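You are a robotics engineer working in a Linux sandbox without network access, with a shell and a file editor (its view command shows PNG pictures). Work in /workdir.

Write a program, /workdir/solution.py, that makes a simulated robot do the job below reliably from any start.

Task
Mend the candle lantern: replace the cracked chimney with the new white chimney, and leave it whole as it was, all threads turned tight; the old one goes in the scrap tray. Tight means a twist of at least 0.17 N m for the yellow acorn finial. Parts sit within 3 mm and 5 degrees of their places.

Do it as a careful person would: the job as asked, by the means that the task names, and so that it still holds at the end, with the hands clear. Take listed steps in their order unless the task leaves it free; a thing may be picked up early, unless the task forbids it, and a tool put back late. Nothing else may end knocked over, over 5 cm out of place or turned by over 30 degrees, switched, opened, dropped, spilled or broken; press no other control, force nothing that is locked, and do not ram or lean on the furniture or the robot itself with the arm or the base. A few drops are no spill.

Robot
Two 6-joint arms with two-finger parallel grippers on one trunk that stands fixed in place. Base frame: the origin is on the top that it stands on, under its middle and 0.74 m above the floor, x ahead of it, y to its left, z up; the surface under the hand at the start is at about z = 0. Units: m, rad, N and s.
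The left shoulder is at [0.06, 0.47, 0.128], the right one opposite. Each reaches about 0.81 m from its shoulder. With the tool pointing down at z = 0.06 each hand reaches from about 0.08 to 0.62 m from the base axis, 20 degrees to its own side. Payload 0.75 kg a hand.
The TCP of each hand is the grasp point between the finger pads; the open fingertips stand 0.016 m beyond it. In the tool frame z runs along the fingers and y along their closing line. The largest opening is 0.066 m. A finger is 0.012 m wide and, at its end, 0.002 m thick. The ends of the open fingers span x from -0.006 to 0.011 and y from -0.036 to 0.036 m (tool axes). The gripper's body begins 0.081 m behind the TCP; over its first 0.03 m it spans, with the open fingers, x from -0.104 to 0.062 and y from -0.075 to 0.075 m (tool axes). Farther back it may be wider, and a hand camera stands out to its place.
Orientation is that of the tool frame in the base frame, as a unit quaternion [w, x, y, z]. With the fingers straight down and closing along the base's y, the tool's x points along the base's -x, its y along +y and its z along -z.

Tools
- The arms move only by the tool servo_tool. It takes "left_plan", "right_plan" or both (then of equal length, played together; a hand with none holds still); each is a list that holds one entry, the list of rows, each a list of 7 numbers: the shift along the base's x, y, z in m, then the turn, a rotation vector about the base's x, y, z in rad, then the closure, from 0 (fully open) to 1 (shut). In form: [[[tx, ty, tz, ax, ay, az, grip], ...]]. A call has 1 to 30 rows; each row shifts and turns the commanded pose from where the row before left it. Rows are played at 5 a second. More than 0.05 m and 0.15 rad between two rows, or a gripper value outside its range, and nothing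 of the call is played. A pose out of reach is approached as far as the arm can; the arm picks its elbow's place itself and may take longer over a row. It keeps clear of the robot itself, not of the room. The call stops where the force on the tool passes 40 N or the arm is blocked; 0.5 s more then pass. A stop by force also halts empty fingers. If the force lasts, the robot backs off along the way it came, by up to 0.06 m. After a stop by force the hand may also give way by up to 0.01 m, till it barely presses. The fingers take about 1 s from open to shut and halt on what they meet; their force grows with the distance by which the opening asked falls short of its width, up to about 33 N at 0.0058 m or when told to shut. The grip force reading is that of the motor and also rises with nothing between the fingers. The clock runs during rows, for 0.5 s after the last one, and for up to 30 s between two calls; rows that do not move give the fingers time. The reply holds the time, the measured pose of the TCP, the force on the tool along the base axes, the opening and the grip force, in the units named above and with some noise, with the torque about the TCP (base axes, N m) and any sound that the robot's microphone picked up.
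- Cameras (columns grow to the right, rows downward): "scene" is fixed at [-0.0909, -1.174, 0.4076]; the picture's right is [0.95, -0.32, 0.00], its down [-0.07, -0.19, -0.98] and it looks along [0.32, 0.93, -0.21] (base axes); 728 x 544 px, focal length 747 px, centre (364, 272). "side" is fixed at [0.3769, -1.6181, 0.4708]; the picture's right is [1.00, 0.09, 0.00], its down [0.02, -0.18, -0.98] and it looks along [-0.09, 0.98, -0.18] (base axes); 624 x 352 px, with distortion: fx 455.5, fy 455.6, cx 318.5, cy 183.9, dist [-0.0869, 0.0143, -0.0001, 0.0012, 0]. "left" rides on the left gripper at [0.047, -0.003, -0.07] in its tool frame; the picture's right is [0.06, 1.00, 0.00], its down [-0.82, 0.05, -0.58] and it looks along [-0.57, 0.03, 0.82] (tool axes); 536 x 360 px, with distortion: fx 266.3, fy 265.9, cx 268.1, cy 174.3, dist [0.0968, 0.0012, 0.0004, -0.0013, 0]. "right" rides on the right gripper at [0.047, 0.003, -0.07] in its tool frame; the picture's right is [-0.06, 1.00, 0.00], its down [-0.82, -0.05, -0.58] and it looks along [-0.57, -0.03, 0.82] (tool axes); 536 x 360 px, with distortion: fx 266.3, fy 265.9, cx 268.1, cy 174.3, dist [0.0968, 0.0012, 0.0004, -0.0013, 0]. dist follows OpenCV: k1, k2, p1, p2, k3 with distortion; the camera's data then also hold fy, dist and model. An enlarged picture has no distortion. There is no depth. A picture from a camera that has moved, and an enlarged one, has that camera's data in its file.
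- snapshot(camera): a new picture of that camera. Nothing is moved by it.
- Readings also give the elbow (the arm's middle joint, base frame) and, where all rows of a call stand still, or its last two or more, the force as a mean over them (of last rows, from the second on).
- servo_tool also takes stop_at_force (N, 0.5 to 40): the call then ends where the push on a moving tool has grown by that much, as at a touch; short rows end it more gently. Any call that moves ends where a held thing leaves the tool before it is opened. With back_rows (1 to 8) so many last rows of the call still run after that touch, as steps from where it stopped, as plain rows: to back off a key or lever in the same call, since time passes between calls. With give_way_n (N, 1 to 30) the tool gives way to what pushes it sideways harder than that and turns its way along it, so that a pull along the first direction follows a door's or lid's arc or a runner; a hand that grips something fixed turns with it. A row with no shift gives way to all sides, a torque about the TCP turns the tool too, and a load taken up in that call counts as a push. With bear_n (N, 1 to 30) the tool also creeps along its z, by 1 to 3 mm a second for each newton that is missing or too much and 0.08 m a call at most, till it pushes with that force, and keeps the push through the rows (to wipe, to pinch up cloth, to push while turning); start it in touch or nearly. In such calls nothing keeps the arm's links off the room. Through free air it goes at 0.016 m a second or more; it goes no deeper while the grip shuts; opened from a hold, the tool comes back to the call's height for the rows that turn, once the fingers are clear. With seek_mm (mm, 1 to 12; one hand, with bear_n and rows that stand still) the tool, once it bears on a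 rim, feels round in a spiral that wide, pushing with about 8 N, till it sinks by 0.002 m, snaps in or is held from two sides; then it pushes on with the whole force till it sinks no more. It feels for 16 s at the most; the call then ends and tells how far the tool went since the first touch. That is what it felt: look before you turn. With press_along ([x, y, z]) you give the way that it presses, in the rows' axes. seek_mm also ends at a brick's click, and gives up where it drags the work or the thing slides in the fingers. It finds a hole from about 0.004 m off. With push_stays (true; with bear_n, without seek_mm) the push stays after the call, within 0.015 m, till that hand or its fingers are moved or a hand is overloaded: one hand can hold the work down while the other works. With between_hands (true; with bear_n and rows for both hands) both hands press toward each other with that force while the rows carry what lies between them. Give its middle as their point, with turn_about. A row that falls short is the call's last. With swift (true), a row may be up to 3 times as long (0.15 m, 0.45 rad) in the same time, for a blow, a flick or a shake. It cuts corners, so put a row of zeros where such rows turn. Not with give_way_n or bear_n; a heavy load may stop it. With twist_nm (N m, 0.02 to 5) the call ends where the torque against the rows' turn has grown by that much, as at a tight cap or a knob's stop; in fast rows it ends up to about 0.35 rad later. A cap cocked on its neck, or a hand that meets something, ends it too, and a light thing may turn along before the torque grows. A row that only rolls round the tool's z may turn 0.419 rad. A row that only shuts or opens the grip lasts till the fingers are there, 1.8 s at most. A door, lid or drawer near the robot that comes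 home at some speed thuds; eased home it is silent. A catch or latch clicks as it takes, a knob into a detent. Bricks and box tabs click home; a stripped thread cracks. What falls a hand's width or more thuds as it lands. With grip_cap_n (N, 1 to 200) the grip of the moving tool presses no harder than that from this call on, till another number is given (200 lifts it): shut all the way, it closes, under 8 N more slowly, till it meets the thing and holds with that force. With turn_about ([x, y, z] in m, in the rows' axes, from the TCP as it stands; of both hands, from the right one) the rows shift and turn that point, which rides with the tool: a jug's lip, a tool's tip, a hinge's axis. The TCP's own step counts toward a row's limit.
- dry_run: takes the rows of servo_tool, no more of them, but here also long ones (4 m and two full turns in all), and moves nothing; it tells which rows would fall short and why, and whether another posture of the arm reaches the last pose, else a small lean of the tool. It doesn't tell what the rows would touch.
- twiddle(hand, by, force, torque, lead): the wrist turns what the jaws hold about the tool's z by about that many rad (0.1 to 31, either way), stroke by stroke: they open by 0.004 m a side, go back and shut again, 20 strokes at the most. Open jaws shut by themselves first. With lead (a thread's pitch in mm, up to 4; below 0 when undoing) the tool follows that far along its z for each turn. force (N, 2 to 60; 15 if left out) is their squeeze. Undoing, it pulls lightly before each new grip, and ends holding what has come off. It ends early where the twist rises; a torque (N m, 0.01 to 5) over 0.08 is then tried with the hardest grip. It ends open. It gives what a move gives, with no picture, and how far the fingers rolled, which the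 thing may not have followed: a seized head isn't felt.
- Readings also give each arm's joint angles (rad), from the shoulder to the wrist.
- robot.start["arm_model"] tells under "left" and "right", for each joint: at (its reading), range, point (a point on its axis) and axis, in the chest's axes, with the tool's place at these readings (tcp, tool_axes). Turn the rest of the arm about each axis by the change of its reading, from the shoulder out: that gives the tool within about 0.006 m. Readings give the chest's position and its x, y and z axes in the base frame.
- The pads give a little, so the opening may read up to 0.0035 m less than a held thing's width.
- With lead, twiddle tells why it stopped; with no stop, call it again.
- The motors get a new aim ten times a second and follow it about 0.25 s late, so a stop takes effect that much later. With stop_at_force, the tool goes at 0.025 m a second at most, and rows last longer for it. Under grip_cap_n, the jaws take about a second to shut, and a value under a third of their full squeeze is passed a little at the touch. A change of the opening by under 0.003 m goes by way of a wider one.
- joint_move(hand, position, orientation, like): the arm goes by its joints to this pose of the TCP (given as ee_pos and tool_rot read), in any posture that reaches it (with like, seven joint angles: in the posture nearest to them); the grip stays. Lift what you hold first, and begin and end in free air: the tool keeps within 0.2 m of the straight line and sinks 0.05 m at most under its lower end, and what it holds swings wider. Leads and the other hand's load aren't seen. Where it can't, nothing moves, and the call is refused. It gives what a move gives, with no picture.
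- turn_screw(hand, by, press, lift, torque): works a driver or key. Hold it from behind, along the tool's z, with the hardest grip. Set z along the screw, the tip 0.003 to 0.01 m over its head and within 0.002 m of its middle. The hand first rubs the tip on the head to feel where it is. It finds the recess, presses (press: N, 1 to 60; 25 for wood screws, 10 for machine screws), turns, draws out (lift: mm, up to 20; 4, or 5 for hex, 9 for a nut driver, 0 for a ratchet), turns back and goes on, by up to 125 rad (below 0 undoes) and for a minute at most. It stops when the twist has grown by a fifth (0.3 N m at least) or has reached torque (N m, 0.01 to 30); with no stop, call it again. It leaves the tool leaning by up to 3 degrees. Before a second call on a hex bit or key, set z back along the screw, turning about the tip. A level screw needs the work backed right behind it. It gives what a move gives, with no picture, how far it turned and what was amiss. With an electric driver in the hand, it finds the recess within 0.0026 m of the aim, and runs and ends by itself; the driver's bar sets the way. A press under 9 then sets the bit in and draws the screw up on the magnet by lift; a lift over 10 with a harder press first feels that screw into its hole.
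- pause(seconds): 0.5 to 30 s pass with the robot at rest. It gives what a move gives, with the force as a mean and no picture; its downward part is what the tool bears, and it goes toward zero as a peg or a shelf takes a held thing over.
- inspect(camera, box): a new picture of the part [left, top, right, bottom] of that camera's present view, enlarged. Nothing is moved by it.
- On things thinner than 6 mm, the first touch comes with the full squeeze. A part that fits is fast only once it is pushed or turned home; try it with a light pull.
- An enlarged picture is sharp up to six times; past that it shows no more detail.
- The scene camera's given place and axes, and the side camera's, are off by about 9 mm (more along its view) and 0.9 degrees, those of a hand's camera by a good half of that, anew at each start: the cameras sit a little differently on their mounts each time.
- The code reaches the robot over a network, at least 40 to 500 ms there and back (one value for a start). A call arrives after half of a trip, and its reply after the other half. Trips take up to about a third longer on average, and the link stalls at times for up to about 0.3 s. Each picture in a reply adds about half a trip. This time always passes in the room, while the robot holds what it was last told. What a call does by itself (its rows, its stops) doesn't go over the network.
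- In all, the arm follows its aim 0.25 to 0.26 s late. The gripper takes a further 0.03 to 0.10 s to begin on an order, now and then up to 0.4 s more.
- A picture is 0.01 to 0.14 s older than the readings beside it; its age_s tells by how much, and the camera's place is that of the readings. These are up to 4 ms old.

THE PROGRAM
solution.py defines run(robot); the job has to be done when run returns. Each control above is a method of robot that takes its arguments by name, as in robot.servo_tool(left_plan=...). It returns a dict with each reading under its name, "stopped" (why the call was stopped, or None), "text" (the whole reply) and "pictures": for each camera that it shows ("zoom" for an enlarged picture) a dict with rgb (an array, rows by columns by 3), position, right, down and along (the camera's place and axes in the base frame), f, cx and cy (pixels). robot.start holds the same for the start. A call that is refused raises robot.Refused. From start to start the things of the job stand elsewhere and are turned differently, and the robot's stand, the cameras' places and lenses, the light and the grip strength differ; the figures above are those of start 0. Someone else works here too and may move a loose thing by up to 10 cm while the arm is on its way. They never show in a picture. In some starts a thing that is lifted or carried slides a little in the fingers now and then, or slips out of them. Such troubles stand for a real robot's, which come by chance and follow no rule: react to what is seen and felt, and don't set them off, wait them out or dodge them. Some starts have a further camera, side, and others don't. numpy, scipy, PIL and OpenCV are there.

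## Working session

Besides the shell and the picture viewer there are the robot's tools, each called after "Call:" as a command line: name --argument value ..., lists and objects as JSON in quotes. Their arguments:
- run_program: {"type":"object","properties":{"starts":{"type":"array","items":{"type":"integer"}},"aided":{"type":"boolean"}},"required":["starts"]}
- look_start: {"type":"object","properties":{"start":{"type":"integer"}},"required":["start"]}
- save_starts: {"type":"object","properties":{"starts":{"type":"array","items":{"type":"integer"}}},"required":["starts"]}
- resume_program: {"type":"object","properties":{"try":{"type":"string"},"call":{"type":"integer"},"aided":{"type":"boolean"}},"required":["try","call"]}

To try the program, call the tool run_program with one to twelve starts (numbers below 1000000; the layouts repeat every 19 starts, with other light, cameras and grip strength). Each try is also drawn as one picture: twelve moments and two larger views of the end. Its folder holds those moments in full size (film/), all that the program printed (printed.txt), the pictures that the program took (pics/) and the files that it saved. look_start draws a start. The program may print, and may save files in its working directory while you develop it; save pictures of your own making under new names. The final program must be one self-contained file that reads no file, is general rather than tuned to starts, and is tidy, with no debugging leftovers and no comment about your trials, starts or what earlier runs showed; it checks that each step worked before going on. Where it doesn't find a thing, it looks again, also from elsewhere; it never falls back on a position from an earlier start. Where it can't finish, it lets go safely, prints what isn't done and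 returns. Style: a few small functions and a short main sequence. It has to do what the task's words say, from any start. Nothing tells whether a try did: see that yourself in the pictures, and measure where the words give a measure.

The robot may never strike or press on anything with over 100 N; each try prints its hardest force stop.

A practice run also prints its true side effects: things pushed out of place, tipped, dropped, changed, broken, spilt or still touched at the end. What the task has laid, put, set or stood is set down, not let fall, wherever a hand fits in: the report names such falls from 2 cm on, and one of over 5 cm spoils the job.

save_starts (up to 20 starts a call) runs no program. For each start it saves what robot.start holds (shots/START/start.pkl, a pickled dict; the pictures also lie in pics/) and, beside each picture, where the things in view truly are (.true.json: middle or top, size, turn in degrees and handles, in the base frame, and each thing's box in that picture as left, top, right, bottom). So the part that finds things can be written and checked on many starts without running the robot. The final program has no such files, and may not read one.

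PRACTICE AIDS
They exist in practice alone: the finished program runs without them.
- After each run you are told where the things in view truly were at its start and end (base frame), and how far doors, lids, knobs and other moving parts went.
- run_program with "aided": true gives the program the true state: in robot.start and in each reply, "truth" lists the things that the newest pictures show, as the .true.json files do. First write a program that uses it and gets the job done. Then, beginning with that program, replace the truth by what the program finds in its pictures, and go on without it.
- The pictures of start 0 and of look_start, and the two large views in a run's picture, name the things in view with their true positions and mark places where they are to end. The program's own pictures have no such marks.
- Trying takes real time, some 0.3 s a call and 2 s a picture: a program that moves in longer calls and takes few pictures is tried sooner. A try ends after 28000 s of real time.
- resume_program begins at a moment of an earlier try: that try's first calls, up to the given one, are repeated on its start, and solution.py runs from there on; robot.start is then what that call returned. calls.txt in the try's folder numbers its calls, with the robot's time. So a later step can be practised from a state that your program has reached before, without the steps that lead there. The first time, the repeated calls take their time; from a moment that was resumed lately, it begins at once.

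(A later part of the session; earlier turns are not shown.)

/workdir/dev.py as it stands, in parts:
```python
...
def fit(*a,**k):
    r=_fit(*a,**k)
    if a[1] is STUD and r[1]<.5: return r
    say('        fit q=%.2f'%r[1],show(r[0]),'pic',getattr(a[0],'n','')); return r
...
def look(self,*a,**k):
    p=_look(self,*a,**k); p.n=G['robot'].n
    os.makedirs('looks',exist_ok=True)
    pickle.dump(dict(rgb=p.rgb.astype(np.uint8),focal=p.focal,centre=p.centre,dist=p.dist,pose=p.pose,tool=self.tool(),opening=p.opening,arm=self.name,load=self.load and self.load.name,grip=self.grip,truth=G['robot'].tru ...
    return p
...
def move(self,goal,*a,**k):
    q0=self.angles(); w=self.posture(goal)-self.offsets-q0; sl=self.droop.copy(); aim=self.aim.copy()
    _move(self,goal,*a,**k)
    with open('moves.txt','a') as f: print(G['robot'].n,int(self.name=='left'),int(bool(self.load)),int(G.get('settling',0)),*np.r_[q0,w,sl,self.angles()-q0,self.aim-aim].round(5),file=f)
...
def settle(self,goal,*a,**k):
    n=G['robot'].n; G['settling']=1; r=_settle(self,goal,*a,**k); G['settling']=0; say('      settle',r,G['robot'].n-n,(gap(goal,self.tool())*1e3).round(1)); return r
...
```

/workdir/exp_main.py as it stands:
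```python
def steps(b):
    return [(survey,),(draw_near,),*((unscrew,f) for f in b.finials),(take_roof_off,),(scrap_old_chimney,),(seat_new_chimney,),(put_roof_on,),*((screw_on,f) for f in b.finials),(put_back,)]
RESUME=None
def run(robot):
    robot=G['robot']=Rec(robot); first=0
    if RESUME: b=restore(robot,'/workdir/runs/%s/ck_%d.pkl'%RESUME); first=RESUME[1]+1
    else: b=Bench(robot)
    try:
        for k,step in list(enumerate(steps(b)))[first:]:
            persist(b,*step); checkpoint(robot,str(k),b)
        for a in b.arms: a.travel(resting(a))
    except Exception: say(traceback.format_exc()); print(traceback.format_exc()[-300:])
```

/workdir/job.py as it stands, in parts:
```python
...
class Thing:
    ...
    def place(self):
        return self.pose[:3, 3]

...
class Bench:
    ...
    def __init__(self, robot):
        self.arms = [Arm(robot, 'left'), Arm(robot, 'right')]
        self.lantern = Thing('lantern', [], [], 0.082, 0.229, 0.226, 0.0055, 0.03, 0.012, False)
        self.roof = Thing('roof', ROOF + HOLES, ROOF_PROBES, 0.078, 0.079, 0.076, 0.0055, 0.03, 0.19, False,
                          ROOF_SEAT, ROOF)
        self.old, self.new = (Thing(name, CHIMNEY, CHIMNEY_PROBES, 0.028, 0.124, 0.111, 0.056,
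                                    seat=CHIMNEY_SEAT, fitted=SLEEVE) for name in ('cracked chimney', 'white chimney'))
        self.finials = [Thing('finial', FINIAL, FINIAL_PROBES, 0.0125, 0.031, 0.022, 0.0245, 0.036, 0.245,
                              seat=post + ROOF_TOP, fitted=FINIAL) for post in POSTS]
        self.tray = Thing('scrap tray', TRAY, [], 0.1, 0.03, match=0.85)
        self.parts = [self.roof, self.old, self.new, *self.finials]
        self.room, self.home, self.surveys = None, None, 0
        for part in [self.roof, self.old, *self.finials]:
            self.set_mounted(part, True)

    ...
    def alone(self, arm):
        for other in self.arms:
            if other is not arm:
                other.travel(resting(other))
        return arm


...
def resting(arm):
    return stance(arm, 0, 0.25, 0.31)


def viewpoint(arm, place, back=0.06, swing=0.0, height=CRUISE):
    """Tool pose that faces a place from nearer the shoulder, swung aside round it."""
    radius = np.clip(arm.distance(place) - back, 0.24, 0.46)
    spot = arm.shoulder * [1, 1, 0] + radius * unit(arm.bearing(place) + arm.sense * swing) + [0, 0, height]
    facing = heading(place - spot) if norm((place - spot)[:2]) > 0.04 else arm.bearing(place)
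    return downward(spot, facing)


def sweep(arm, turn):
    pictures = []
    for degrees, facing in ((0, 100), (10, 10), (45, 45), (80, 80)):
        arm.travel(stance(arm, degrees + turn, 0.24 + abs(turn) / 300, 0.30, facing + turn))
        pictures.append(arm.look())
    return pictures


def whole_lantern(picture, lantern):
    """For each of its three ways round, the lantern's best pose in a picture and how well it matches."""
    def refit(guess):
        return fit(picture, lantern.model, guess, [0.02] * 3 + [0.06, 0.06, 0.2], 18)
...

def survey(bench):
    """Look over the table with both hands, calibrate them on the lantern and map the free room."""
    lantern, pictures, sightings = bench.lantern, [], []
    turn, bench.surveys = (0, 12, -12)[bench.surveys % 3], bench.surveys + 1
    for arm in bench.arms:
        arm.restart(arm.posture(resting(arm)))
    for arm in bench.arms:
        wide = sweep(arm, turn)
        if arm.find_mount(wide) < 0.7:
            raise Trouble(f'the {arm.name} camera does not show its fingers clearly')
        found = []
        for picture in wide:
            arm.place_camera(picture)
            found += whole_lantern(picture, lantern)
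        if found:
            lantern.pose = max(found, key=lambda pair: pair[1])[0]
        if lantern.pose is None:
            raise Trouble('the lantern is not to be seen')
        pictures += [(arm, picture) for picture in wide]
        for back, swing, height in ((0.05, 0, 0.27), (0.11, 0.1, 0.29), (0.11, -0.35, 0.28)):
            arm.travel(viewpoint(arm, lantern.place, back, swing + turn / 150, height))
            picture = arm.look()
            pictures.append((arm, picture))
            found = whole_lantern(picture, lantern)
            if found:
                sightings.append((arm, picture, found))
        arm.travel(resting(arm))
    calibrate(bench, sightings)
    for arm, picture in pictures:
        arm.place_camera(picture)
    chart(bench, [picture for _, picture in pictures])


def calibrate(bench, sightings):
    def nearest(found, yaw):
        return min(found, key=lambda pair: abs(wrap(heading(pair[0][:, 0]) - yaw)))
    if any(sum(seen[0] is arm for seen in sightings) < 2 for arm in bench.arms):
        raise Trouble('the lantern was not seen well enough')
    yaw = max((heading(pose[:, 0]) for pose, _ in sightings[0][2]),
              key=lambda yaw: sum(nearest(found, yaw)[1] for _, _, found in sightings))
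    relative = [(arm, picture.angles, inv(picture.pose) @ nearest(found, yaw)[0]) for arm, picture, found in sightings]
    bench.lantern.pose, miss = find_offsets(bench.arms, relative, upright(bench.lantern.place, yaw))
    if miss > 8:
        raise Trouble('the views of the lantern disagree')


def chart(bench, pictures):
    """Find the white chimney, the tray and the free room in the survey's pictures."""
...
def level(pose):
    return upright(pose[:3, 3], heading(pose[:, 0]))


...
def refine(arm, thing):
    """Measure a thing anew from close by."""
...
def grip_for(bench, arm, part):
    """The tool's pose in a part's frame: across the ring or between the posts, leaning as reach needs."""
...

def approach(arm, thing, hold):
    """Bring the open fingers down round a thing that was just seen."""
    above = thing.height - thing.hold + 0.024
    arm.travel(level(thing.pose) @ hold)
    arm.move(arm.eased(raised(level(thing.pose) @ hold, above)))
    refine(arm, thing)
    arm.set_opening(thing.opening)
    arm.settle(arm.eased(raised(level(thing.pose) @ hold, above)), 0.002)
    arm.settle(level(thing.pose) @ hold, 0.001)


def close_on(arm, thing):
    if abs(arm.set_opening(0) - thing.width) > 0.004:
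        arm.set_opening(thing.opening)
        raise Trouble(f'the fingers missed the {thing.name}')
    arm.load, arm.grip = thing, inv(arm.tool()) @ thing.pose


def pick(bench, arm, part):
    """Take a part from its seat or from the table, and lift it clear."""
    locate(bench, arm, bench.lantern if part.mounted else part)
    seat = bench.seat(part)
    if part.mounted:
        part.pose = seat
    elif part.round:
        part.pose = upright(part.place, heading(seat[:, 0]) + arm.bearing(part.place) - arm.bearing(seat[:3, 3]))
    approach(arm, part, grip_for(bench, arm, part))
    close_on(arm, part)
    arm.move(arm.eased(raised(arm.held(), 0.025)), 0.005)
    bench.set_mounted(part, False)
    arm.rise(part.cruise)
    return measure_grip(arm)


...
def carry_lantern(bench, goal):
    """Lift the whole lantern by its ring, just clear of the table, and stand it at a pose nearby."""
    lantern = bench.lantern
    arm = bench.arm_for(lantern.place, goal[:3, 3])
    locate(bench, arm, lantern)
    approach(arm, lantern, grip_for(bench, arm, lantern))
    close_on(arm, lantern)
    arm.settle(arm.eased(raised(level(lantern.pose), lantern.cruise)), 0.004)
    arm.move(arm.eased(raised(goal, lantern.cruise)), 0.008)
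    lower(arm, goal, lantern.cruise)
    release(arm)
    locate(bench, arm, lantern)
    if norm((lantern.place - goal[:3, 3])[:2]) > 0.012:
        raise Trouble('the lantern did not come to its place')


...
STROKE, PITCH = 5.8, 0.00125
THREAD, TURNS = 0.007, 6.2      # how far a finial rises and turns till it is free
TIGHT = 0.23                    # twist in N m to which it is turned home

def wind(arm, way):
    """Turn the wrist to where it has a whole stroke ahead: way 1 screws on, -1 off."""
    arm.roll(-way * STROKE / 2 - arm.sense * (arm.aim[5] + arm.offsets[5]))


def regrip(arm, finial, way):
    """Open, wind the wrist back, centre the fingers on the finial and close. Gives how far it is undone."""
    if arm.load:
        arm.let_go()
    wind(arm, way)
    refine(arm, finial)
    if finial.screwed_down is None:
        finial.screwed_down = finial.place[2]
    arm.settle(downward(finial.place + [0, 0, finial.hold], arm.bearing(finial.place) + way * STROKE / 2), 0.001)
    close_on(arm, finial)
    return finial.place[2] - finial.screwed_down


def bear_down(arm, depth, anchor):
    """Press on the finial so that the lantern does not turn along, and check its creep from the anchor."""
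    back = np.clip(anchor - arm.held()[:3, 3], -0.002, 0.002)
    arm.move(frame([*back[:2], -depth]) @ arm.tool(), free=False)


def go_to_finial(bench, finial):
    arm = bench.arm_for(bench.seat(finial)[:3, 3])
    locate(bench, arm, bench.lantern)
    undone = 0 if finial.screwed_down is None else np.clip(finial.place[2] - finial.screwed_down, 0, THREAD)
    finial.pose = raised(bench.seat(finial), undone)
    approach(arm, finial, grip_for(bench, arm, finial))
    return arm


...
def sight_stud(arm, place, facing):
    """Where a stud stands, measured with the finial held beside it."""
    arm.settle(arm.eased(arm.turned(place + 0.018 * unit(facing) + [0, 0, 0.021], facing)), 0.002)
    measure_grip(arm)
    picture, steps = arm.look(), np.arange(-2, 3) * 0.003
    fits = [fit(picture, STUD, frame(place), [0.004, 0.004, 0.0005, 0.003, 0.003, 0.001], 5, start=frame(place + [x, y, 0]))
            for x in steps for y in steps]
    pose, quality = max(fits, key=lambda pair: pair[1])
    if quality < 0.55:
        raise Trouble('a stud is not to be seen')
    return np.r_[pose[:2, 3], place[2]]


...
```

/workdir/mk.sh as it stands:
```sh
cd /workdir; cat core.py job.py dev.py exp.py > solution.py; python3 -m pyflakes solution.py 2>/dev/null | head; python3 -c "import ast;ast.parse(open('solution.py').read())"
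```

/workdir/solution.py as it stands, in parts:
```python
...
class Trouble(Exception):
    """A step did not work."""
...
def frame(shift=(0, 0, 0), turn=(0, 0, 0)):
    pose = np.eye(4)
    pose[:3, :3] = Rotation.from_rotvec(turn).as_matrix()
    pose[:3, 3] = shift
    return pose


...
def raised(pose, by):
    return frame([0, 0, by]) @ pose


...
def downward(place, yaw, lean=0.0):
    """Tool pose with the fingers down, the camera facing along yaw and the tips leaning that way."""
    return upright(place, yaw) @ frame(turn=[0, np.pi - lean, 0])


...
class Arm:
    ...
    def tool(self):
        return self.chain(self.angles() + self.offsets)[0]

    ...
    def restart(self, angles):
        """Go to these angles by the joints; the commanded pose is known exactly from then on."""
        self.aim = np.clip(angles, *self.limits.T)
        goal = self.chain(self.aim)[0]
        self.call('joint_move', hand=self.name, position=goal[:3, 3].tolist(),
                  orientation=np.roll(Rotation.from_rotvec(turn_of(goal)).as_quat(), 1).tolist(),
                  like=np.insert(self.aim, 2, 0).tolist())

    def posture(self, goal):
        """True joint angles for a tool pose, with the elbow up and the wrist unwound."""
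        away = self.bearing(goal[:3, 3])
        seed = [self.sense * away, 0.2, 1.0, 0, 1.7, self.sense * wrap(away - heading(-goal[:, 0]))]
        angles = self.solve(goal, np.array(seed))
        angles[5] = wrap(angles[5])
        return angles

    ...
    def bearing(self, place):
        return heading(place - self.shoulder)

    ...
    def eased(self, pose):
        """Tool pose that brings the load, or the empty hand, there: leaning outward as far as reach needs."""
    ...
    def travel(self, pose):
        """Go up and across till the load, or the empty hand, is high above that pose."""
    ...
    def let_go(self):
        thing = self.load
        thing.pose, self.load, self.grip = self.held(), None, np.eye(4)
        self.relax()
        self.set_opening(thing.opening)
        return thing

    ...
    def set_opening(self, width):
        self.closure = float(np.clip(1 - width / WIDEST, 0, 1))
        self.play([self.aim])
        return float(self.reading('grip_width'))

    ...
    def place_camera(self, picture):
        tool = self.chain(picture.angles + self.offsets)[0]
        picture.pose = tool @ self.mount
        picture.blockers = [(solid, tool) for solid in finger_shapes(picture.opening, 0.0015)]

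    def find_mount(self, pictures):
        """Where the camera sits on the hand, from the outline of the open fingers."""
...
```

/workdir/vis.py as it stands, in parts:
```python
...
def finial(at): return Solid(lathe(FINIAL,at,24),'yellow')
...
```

View /workdir/v/a.png

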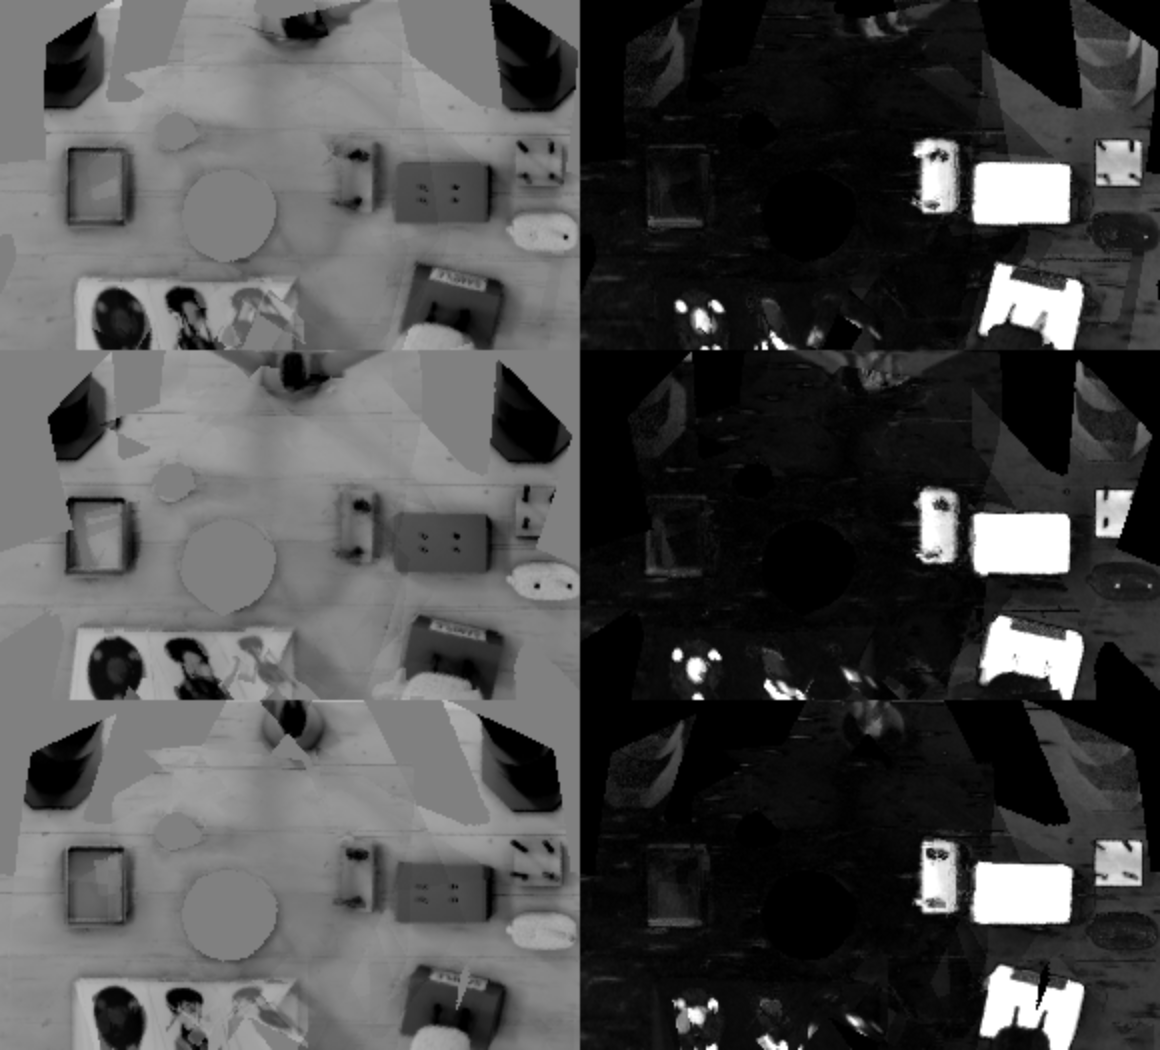

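```bash
cd /workdir && python3 - <<'E'
s=open('job.py').read()
def rep(a,b):
    global s
    assert s.count(a)==1,a
    s=s.replace(a,b)
rep("0.0125, 0.031, 0.022, 0.0245","0.0125, 0.031, 0.023, 0.0245")
i=s.index("def survey(bench):"); j=s.index("def calibrate(")
s=s[:i]+'''def survey(bench):
    """Look over the table with both hands, calibrate them on the lantern and map the free room."""
    lantern, pictures, sightings = bench.lantern, [], []
    turn, bench.surveys = (0, -12, 12)[bench.surveys % 3], bench.surveys + 1
    for arm in bench.arms:
        arm.restart(arm.posture(resting(arm)))
    for arm in bench.arms:
        pictures += [(arm, picture) for picture in sweep(bench.alone(arm), turn)]
    found = [pair for _, picture in pictures for pair in whole_lantern(picture, lantern)]
    if not found:
        raise Trouble('the lantern is not to be seen')
    lantern.pose = max(found, key=lambda pair: pair[1])[0]
    for arm in bench.arms[::-1]:
        for back, swing, height in ((0.05, 0, 0.27), (0.11, 0.1, 0.29), (0.11, -0.35, 0.28)):
            bench.alone(arm).travel(viewpoint(arm, lantern.place, back, swing + turn / 150, height))
            picture = arm.look()
            pictures.append((arm, picture))
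            found = whole_lantern(picture, lantern)
            if found:
                sightings.append((arm, picture, found))
    calibrate(bench, sightings)
    for arm, picture in pictures:
        arm.place_camera(picture)
    chart(bench, [picture for _, picture in pictures])


'''+s[j:]
rep('''def sweep(arm, turn):
    pictures = []
''','''def sweep(arm, turn):
    """Wide views of the table, which also show where the camera sits on the hand."""
    pictures = []
''')
rep('''        pictures.append(arm.look())
    return pictures
''','''        pictures.append(arm.look())
    if arm.find_mount(pictures) < 0.7:
        raise Trouble(f'the {arm.name} camera does not show its fingers clearly')
    for picture in pictures:
        arm.place_camera(picture)
    return pictures
''')
rep('''def approach(arm, thing, hold):
    """Bring the open fingers down round a thing that was just seen."""
    above = thing.height - thing.hold + 0.024
    arm.travel(level(thing.pose) @ hold)
    arm.move(arm.eased(raised(level(thing.pose) @ hold, above)))
    refine(arm, thing)
    arm.set_opening(thing.opening)
    arm.settle(arm.eased(raised(level(thing.pose) @ hold, above)), 0.002)
    arm.settle(level(thing.pose) @ hold, 0.001)
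''','''def hover(arm, thing, hold):
    """Bring the open fingers just above a thing that was seen a moment ago."""
    above = thing.height - thing.hold + 0.024
    arm.travel(level(thing.pose) @ hold)
    arm.move(arm.eased(raised(level(thing.pose) @ hold, above)))
    refine(arm, thing)
    arm.set_opening(thing.opening)
    arm.settle(arm.eased(raised(level(thing.pose) @ hold, above)), 0.002)


def grasp(arm, thing, hold):
    hover(arm, thing, hold)
    arm.settle(level(thing.pose) @ hold, 0.001)
    close_on(arm, thing)
''')
rep('''    approach(arm, part, grip_for(bench, arm, part))
    close_on(arm, part)
''','''    grasp(arm, part, grip_for(bench, arm, part))
''')
rep('''    approach(arm, lantern, grip_for(bench, arm, lantern))
    close_on(arm, lantern)
''','''    grasp(arm, lantern, grip_for(bench, arm, lantern))
''')
rep("    approach(arm, finial, grip_for(bench, arm, finial))","    hover(arm, finial, grip_for(bench, arm, finial))")
i=s.index("def regrip("); j=s.index("def bear_down(")
s=s[:i]+'''def regrip(arm, finial, way):
    """Open, wind the wrist back above the finial, centre the fingers on it and close. Gives how far it is undone."""
    if arm.load:
        arm.let_go()
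    arm.move(frame(finial.place + [0, 0, WINDING] - arm.tool()[:3, 3]) @ arm.tool())
    wind(arm, way)
    refine(arm, finial)
    if finial.screwed_down is None:
        finial.screwed_down = finial.place[2]
    undone = finial.place[2] - finial.screwed_down
    hold = max(finial.hold, TURNING - undone)
    arm.settle(downward(finial.place + [0, 0, hold], arm.bearing(finial.place) + way * STROKE / 2), 0.001)
    close_on(arm, finial)
    return undone


'''+s[j:]
rep('''TIGHT = 0.23 ''','''TURNING, WINDING = 0.026, 0.038     # least heights over the roof at which the shut and the open hand clear the ring
TIGHT = 0.23 ''')
rep('''    picture, steps = arm.look(), np.arange(-2, 3) * 0.003''','''    picture, steps = arm.look(), np.arange(-3, 4) * 0.0025''')
open('job.py','w').write(s)
d=open('dev.py').read()
d=d.replace(" approach "," hover grasp ").replace("r[1]<.5: return r","r[1]<.6: return r")
open('dev.py','w').write(d)
E
cp exp_main.py exp.py; sh mk.sh; python3 -c "import ast;ast.parse(open('/workdir/solution.py').read())"
```

```text
(no output)
```

Call:
run_program --starts '[45,50,43,44,48,49,51,55]' --aided true

```text
start 45: the program ran to its end; ended at 1628 s after 851 calls; force stops 0; side effects: none; picture: runs/035_start45/film.png
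truly, at the start (base frame, m): black candle lantern middle [0.382, -0.128, 0.084], turned -108.0 degrees; white chimney middle [0.216, -0.233, 0.062], turned -7.0 degrees; round lantern roof middle [0.382, -0.128, 0.189], turned -108.0 degrees; yellow acorn finial middle [0.441, -0.147, 0.175], turned -108.0 degrees; yellow acorn finial middle [0.37, -0.067, 0.175], turned -108.0 degrees; yellow acorn finial middle [0.336, -0.169, 0.175], turned -108.0 degrees; cracked chimney middle [0.382, -0.128, 0.086], turned -108.0 degrees; scrap tray top [0.325, -0.39, 0.004], turned -90.0 degrees; black dowel leg middle [0.301, 0.464, 0.048], turned -90.0 degrees; woolly sheep body middle [0.405, 0.495, 0.03], turned -90.0 degrees; black dowel leg middle [0.301, 0.516, 0.048], turned -90.0 degrees; black dowel leg middle [0.249, 0.464, 0.048], turned -90.0 degrees; black dowel leg middle [0.249, 0.516, 0.048], turned -90.0 degrees; scrap tray middle [0.325, -0.39, 0.015], turned -90.0 degrees; finished sample sheep middle [0.565, 0.32, 0.097], turned -102.0 degrees; red drilled plinth middle [0.335, 0.3, 0.02], turned -90.0 degrees
truly, at the end (base frame, m): black candle lantern middle [0.375, -0.135, 0.084], turned -106.0 degrees; white chimney middle [0.375, -0.134, 0.086], turned -21.0 degrees; round lantern roof middle [0.375, -0.135, 0.189], turned -107.0 degrees; yellow acorn finial middle [0.434, -0.153, 0.175], turned 27.0 degrees; yellow acorn finial middle [0.36, -0.075, 0.175], turned 59.0 degrees; yellow acorn finial middle [0.33, -0.178, 0.175], turned 38.0 degrees; cracked chimney middle [0.327, -0.389, 0.066], turned -132.0 degrees; scrap tray top [0.325, -0.39, 0.004], turned -90.0 degrees; black dowel leg middle [0.301, 0.464, 0.048], turned -90.0 degrees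; black dowel leg middle [0.249, 0.464, 0.048], turned -90.0 degrees; black dowel leg middle [0.301, 0.516, 0.048], turned -90.0 degrees; black dowel leg middle [0.249, 0.516, 0.048], turned -90.0 degrees; woolly sheep body middle [0.405, 0.495, 0.03], turned -90.0 degrees; scrap tray middle [0.325, -0.39, 0.015], turned -90.0 degrees; red drilled plinth middle [0.335, 0.3, 0.02], turned -90.0 degrees; finished sample sheep middle [0.565, 0.32, 0.097], turned -102.0 degrees
screw_on: the finial is not where it was

start 50: the program ran to its end; ended at 1326 s after 664 calls; force stops 0; side effects: none; picture: runs/035_start50/film.png
truly, at the start (base frame, m): black candle lantern middle [0.179, -0.088, 0.084], turned -143.0 degrees; white chimney middle [0.428, -0.126, 0.062], turned -58.0 degrees; round lantern roof middle [0.179, -0.088, 0.189], turned -143.0 degrees; yellow acorn finial middle [0.216, -0.138, 0.175], turned -143.0 degrees; yellow acorn finial middle [0.203, -0.031, 0.175], turned -143.0 degrees; yellow acorn finial middle [0.117, -0.096, 0.175], turned -143.0 degrees; scrap tray top [0.325, -0.34, 0.004], turned -90.0 degrees; black dowel leg middle [0.301, 0.514, 0.048], turned -90.0 degrees; woolly sheep body middle [0.405, 0.545, 0.03], turned -90.0 degrees; black dowel leg middle [0.301, 0.566, 0.048], turned -90.0 degrees; black dowel leg middle [0.249, 0.514, 0.048], turned -90.0 degrees; scrap tray middle [0.325, -0.34, 0.015], turned -90.0 degrees; black dowel leg middle [0.249, 0.566, 0.048], turned -90.0 degrees; red drilled plinth middle [0.335, 0.35, 0.02], turned -90.0 degrees; finished sample sheep middle [0.565, 0.37, 0.097], turned -102.0 degrees; wooden crow middle [0.35, 0.174, 0.041], turned -90.0 degrees
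truly, at the end (base frame, m): black candle lantern middle [0.163, -0.078, 0.084], turned -155.0 degrees; white chimney middle [0.163, -0.078, 0.086], turned -43.0 degrees; round lantern roof middle [0.163, -0.077, 0.189], turned -155.0 degrees; yellow acorn finial middle [0.189, -0.134, 0.175], turned -19.0 degrees; yellow acorn finial middle [0.38, -0.026, 0.013], turned 86.0 degrees; yellow acorn finial middle [0.324, -0.206, 0.016], turned -178.0 degrees; cracked chimney middle [0.325, -0.339, 0.066], turned 176.0 degrees; scrap tray top [0.325, -0.34, 0.004], turned -90.0 degrees; black dowel leg middle [0.301, 0.514, 0.048], turned -90.0 degrees; black dowel leg middle [0.249, 0.514, 0.048], turned -90.0 degrees; black dowel leg middle [0.301, 0.566, 0.048], turned -90.0 degrees; black dowel leg middle [0.249, 0.566, 0.048], turned -90.0 degrees; woolly sheep body middle [0.405, 0.545, 0.03], turned -90.0 degrees; black sheep head middle [0.26, 0.192, 0.041], turned -90.0 degrees; red drilled plinth middle [0.335, 0.35, 0.02], turned -90.0 degrees; wooden crow middle [0.35, 0.174, 0.041], turned -90.0 degrees
screw_on: the finial is not where it was
screw_on: the finial is not where it was
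screw_on: the finial is not where it was
screw_on: the finial is not where it was
screw_on: the finial is not where it was
", line 900, in hover
    refine(arm, thing)
    ~~~~~~^^^^^^^^^^^^
  File "solution.py", line 1313, in g
    try: r=f(*a,**k)
           ~^^^^^^^^
  File "solution.py", line 861, in refine
    raise Trouble(f'the {thing.name} is not where it was')
<run_path>.Trouble: the finial is not where it was

start 43: the program ran to its end; ended at 1598 s after 846 calls; force stops 0; side effects: none; picture: runs/035_start43/film.png
truly, at the start (base frame, m): black candle lantern middle [0.189, 0.057, 0.084], turned -96.0 degrees; white chimney middle [0.365, 0.063, 0.062], turned -2.0 degrees; round lantern roof middle [0.189, 0.057, 0.189], turned -96.0 degrees; yellow acorn finial middle [0.25, 0.051, 0.175], turned -96.0 degrees; yellow acorn finial middle [0.163, 0.114, 0.175], turned -96.0 degrees; yellow acorn finial middle [0.152, 0.007, 0.175], turned -96.0 degrees; cracked chimney middle [0.189, 0.057, 0.086], turned -96.0 degrees; scrap tray top [0.279, -0.189, 0.004], turned -19.0 degrees; wooden crow middle [0.3, 0.224, 0.041], turned -90.0 degrees; black sheep head middle [0.21, 0.242, 0.041], turned -90.0 degrees; red drilled plinth middle [0.285, 0.4, 0.02], turned -90.0 degrees; leaflet middle [0.563, -0.01, 0.133], turned -86.0 degrees; finished sample sheep middle [0.515, 0.42, 0.097], turned -102.0 degrees; scrap tray middle [0.279, -0.189, 0.015], turned -19.0 degrees
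truly, at the end (base frame, m): black candle lantern middle [0.185, 0.058, 0.084], turned -94.0 degrees; white chimney middle [0.186, 0.058, 0.086], turned -22.0 degrees; round lantern roof middle [0.186, 0.058, 0.189], turned -95.0 degrees; yellow acorn finial middle [0.247, 0.053, 0.175], turned 47.0 degrees; yellow acorn finial middle [0.159, 0.114, 0.175], turned 37.0 degrees; yellow acorn finial middle [0.15, 0.007, 0.175], turned 56.0 degrees; cracked chimney middle [0.278, -0.188, 0.066], turned -98.0 degrees; scrap tray top [0.279, -0.189, 0.004], turned -19.0 degrees; black dowel leg middle [0.251, 0.564, 0.048], turned -90.0 degrees; red drilled plinth middle [0.285, 0.4, 0.02], turned -90.0 degrees; black dowel leg middle [0.199, 0.564, 0.048], turned -90.0 degrees; black dowel leg middle [0.251, 0.616, 0.048], turned -90.0 degrees; woolly sheep body middle [0.355, 0.595, 0.03], turned -90.0 degrees; black dowel leg middle [0.199, 0.616, 0.048], turned -90.0 degrees; finished sample sheep middle [0.515, 0.42, 0.097], turned -102.0 degrees; wooden crow middle [0.3, 0.224, 0.041], turned -90.0 degrees

start 44: the program ran to its end; ended at 1790 s after 886 calls; force stops 0; side effects: none; picture: runs/035_start44/film.png
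truly, at the start (base frame, m): black candle lantern middle [0.182, -0.002, 0.084], turned -114.0 degrees; white chimney middle [0.362, 0.114, 0.062], turned -107.0 degrees; round lantern roof middle [0.182, -0.002, 0.189], turned -114.0 degrees; yellow acorn finial middle [0.238, -0.027, 0.175], turned -114.0 degrees; yellow acorn finial middle [0.175, 0.06, 0.175], turned -114.0 degrees; yellow acorn finial middle [0.132, -0.038, 0.175], turned -114.0 degrees; cracked chimney middle [0.182, -0.002, 0.086], turned -114.0 degrees; scrap tray top [0.26, -0.249, 0.004], turned -144.0 degrees; scrap tray middle [0.26, -0.249, 0.015], turned -144.0 degrees; wooden crow middle [0.3, 0.224, 0.041], turned -90.0 degrees; black sheep head middle [0.21, 0.242, 0.041], turned -90.0 degrees; leaflet middle [0.532, -0.072, 0.133], turned -89.0 degrees; red drilled plinth middle [0.285, 0.4, 0.02], turned -90.0 degrees
truly, at the end (base frame, m): black candle lantern middle [0.186, -0.001, 0.084], turned -112.0 degrees; white chimney middle [0.185, -0.001, 0.086], turned -133.0 degrees; round lantern roof middle [0.186, -0.001, 0.189], turned -111.0 degrees; yellow acorn finial middle [0.244, -0.024, 0.175], turned 29.0 degrees; yellow acorn finial middle [0.177, 0.06, 0.175], turned 37.0 degrees; yellow acorn finial middle [0.137, -0.04, 0.175], turned 42.0 degrees; cracked chimney middle [0.26, -0.249, 0.066], turned -163.0 degrees; scrap tray top [0.26, -0.249, 0.004], turned -144.0 degrees; black dowel leg middle [0.251, 0.564, 0.048], turned -90.0 degrees; black dowel leg middle [0.199, 0.564, 0.048], turned -90.0 degrees; red drilled plinth middle [0.285, 0.4, 0.02], turned -90.0 degrees; black dowel leg middle [0.251, 0.616, 0.048], turned -90.0 degrees; woolly sheep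 body middle [0.355, 0.595, 0.03], turned -90.0 degrees; black dowel leg middle [0.199, 0.616, 0.048], turned -90.0 degrees; finished sample sheep middle [0.515, 0.42, 0.097], turned -102.0 degrees; wooden crow middle [0.3, 0.224, 0.041], turned -90.0 degrees

start 48: the program ran to its end; ended at 1957 s after 861 calls; force stops 0; side effects: none; picture: runs/035_start48/film.png
truly, at the start (base frame, m): black candle lantern middle [0.321, 0.034, 0.084], turned -64.0 degrees; white chimney middle [0.142, -0.161, 0.062], turned 156.0 degrees; round lantern roof middle [0.321, 0.034, 0.189], turned -64.0 degrees; yellow acorn finial middle [0.377, 0.061, 0.175], turned -64.0 degrees; yellow acorn finial middle [0.27, 0.069, 0.175], turned -64.0 degrees; yellow acorn finial middle [0.317, -0.028, 0.175], turned -64.0 degrees; cracked chimney middle [0.321, 0.034, 0.086], turned -64.0 degrees; scrap tray top [0.275, -0.29, 0.004], turned -90.0 degrees; wooden crow middle [0.3, 0.224, 0.041], turned -90.0 degrees; black sheep head middle [0.21, 0.242, 0.041], turned -90.0 degrees; scrap tray middle [0.275, -0.29, 0.015], turned -90.0 degrees; leaflet middle [0.557, -0.114, 0.133], turned -89.0 degrees; red drilled plinth middle [0.285, 0.4, 0.02], turned -90.0 degrees
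truly, at the end (base frame, m): black candle lantern middle [0.332, 0.036, 0.084], turned -73.0 degrees; white chimney middle [0.333, 0.036, 0.086], turned 132.0 degrees; round lantern roof middle [0.332, 0.036, 0.189], turned -73.0 degrees; yellow acorn finial middle [0.392, 0.054, 0.175], turned 80.0 degrees; yellow acorn finial middle [0.287, 0.079, 0.175], turned 76.0 degrees; yellow acorn finial middle [0.318, -0.024, 0.175], turned 77.0 degrees; cracked chimney middle [0.275, -0.288, 0.066], turned -109.0 degrees; scrap tray top [0.275, -0.29, 0.004], turned -90.0 degrees; black dowel leg middle [0.251, 0.564, 0.048], turned -90.0 degrees; black dowel leg middle [0.199, 0.564, 0.048], turned -90.0 degrees; red drilled plinth middle [0.285, 0.4, 0.02], turned -90.0 degrees; black dowel leg middle [0.251, 0.616, 0.048], turned -90.0 degrees; woolly sheep body middle [0.355, 0.595, 0.03], turned -90.0 degrees; black dowel leg middle [0.199, 0.616, 0.048], turned -90.0 degrees; finished sample sheep middle [0.515, 0.42, 0.097], turned -102.0 degrees; scrap tray middle [0.275, -0.29, 0.015], turned -90.0 degrees

start 49: the program ran to its end; ended at 1678 s after 831 calls; force stops 0; side effects: none; picture: runs/035_start49/film.png
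truly, at the start (base frame, m): black candle lantern middle [0.192, 0.008, 0.084], turned -99.0 degrees; white chimney middle [0.402, -0.21, 0.062], turned -94.0 degrees; round lantern roof middle [0.192, 0.008, 0.189], turned -99.0 degrees; yellow acorn finial middle [0.253, -0.002, 0.175], turned -99.0 degrees; yellow acorn finial middle [0.169, 0.065, 0.175], turned -99.0 degrees; yellow acorn finial middle [0.153, -0.041, 0.175], turned -99.0 degrees; cracked chimney middle [0.192, 0.008, 0.086], turned -99.0 degrees; scrap tray top [0.265, -0.217, 0.004], turned 172.0 degrees; black sheep head middle [0.26, 0.192, 0.041], turned -90.0 degrees; wooden crow middle [0.35, 0.174, 0.041], turned -90.0 degrees; scrap tray middle [0.265, -0.217, 0.015], turned 172.0 degrees; leaflet middle [0.614, -0.21, 0.133], turned -86.0 degrees; red drilled plinth middle [0.335, 0.35, 0.02], turned -90.0 degrees
truly, at the end (base frame, m): black candle lantern middle [0.194, 0.003, 0.084], turned -97.0 degrees; white chimney middle [0.193, 0.003, 0.086], turned -57.0 degrees; round lantern roof middle [0.194, 0.004, 0.189], turned -97.0 degrees; yellow acorn finial middle [0.255, -0.004, 0.175], turned 53.0 degrees; yellow acorn finial middle [0.169, 0.06, 0.175], turned 36.0 degrees; yellow acorn finial middle [0.303, 0.007, 0.013], turned -152.0 degrees; cracked chimney middle [0.265, -0.218, 0.066], turned -99.0 degrees; black dowel leg middle [0.301, 0.514, 0.048], turned -90.0 degrees; black dowel leg middle [0.249, 0.514, 0.048], turned -90.0 degrees; black dowel leg middle [0.301, 0.566, 0.048], turned -90.0 degrees; black dowel leg middle [0.249, 0.566, 0.048], turned -90.0 degrees; woolly sheep body middle [0.405, 0.545, 0.03], turned -90.0 degrees; red drilled plinth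 middle [0.335, 0.35, 0.02], turned -90.0 degrees; scrap tray middle [0.265, -0.217, 0.015], turned 172.0 degrees; black sheep head middle [0.26, 0.192, 0.041], turned -90.0 degrees; wooden crow middle [0.35, 0.174, 0.041], turned -90.0 degrees
screw_on: the finial is not where it was
screw_on: the finial is not where it was
screw_on: the finial is not where it was
screw_on: the finial is not where it was
screw_on: the finial is not where it was
", line 900, in hover
    refine(arm, thing)
    ~~~~~~^^^^^^^^^^^^
  File "solution.py", line 1313, in g
    try: r=f(*a,**k)
           ~^^^^^^^^
  File "solution.py", line 861, in refine
    raise Trouble(f'the {thing.name} is not where it was')
<run_path>.Trouble: the finial is not where it was

start 51: the program ran to its end; ended at 1293 s after 717 calls; force stops 0; side effects: none; picture: runs/035_start51/film.png
truly, at the start (base frame, m): black candle lantern middle [0.222, 0.013, 0.084], turned -68.0 degrees; white chimney middle [0.398, -0.121, 0.062], turned 90.0 degrees; round lantern roof middle [0.222, 0.013, 0.189], turned -68.0 degrees; yellow acorn finial middle [0.279, 0.037, 0.175], turned -68.0 degrees; yellow acorn finial middle [0.173, 0.051, 0.175], turned -68.0 degrees; yellow acorn finial middle [0.214, -0.048, 0.175], turned -68.0 degrees; cracked chimney middle [0.222, 0.013, 0.086], turned -68.0 degrees; scrap tray top [0.275, -0.29, 0.004], turned -90.0 degrees; wooden crow middle [0.3, 0.224, 0.041], turned -90.0 degrees; black sheep head middle [0.21, 0.242, 0.041], turned -90.0 degrees; scrap tray middle [0.275, -0.29, 0.015], turned -90.0 degrees; leaflet middle [0.571, -0.063, 0.133], turned -91.0 degrees; red drilled plinth middle [0.285, 0.4, 0.02], turned -90.0 degrees
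truly, at the end (base frame, m): black candle lantern middle [0.232, 0.016, 0.084], turned -70.0 degrees; white chimney middle [0.231, 0.016, 0.086], turned 114.0 degrees; round lantern roof middle [0.231, 0.015, 0.189], turned -70.0 degrees; yellow acorn finial middle [0.29, 0.037, 0.175], turned 80.0 degrees; yellow acorn finial middle [0.175, 0.044, 0.18], turned 104.0 degrees; yellow acorn finial middle [0.319, -0.43, 0.016], turned -130.0 degrees; cracked chimney middle [0.274, -0.29, 0.066], turned -110.0 degrees; scrap tray top [0.275, -0.29, 0.004], turned -90.0 degrees; black sheep head middle [0.21, 0.242, 0.041], turned -90.0 degrees; wooden crow middle [0.3, 0.224, 0.041], turned -90.0 degrees; scrap tray middle [0.275, -0.29, 0.015], turned -90.0 degrees; red drilled plinth middle [0.285, 0.4, 0.02], turned -90.0 degrees; leaflet middle [0.571, -0.063, 0.133], turned -91.0 degrees
screw_on: the finial is not where it was
screw_on: the finial is not where it was
screw_on: the finial is not where it was
screw_on: the finial is not where it was
screw_on: the finial is not where it was
", line 900, in hover
    refine(arm, thing)
    ~~~~~~^^^^^^^^^^^^
  File "solution.py", line 1313, in g
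    try: r=f(*a,**k)
           ~^^^^^^^^
  File "solution.py", line 861, in refine
    raise Trouble(f'the {thing.name} is not where it was')
<run_path>.Trouble: the finial is not where it was

start 55: the program ran to its end; ended at 1796 s after 867 calls; force stops 0; side effects: none; picture: runs/035_start55/film.png
truly, at the start (base frame, m): black candle lantern middle [0.264, -0.023, 0.084], turned -112.0 degrees; white chimney middle [0.215, -0.211, 0.062], turned -66.0 degrees; round lantern roof middle [0.264, -0.023, 0.189], turned -112.0 degrees; yellow acorn finial middle [0.322, -0.046, 0.175], turned -112.0 degrees; yellow acorn finial middle [0.255, 0.038, 0.175], turned -112.0 degrees; yellow acorn finial middle [0.215, -0.061, 0.175], turned -112.0 degrees; cracked chimney middle [0.264, -0.023, 0.086], turned -112.0 degrees; scrap tray top [0.325, -0.34, 0.004], turned -90.0 degrees; black dowel leg middle [0.301, 0.514, 0.048], turned -90.0 degrees; woolly sheep body middle [0.405, 0.545, 0.03], turned -90.0 degrees; black dowel leg middle [0.301, 0.566, 0.048], turned -90.0 degrees; black dowel leg middle [0.249, 0.514, 0.048], turned -90.0 degrees; black dowel leg middle [0.249, 0.566, 0.048], turned -90.0 degrees; red drilled plinth middle [0.335, 0.35, 0.02], turned -90.0 degrees; finished sample sheep middle [0.565, 0.37, 0.097], turned -102.0 degrees; scrap tray middle [0.325, -0.34, 0.015], turned -90.0 degrees
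truly, at the end (base frame, m): black candle lantern middle [0.267, -0.024, 0.084], turned -111.0 degrees; white chimney middle [0.267, -0.023, 0.086], turned -65.0 degrees; round lantern roof middle [0.268, -0.023, 0.189], turned -111.0 degrees; yellow acorn finial middle [0.325, -0.046, 0.175], turned 27.0 degrees; yellow acorn finial middle [0.257, 0.038, 0.175], turned 45.0 degrees; yellow acorn finial middle [0.219, -0.063, 0.175], turned 29.0 degrees; cracked chimney middle [0.322, -0.341, 0.066], turned -124.0 degrees; scrap tray top [0.325, -0.34, 0.004], turned -90.0 degrees; black dowel leg middle [0.301, 0.514, 0.048], turned -90.0 degrees; black dowel leg middle [0.249, 0.514, 0.048], turned -90.0 degrees; black dowel leg middle [0.301, 0.566, 0.048], turned -90.0 degrees; black dowel leg middle [0.249, 0.566, 0.048], turned -90.0 degrees; woolly sheep body middle [0.405, 0.545, 0.03], turned -90.0 degrees; red drilled plinth middle [0.335, 0.35, 0.02], turned -90.0 degrees; scrap tray middle [0.325, -0.34, 0.015], turned -90.0 degrees; finished sample sheep middle [0.565, 0.37, 0.097], turned -102.0 degrees
```

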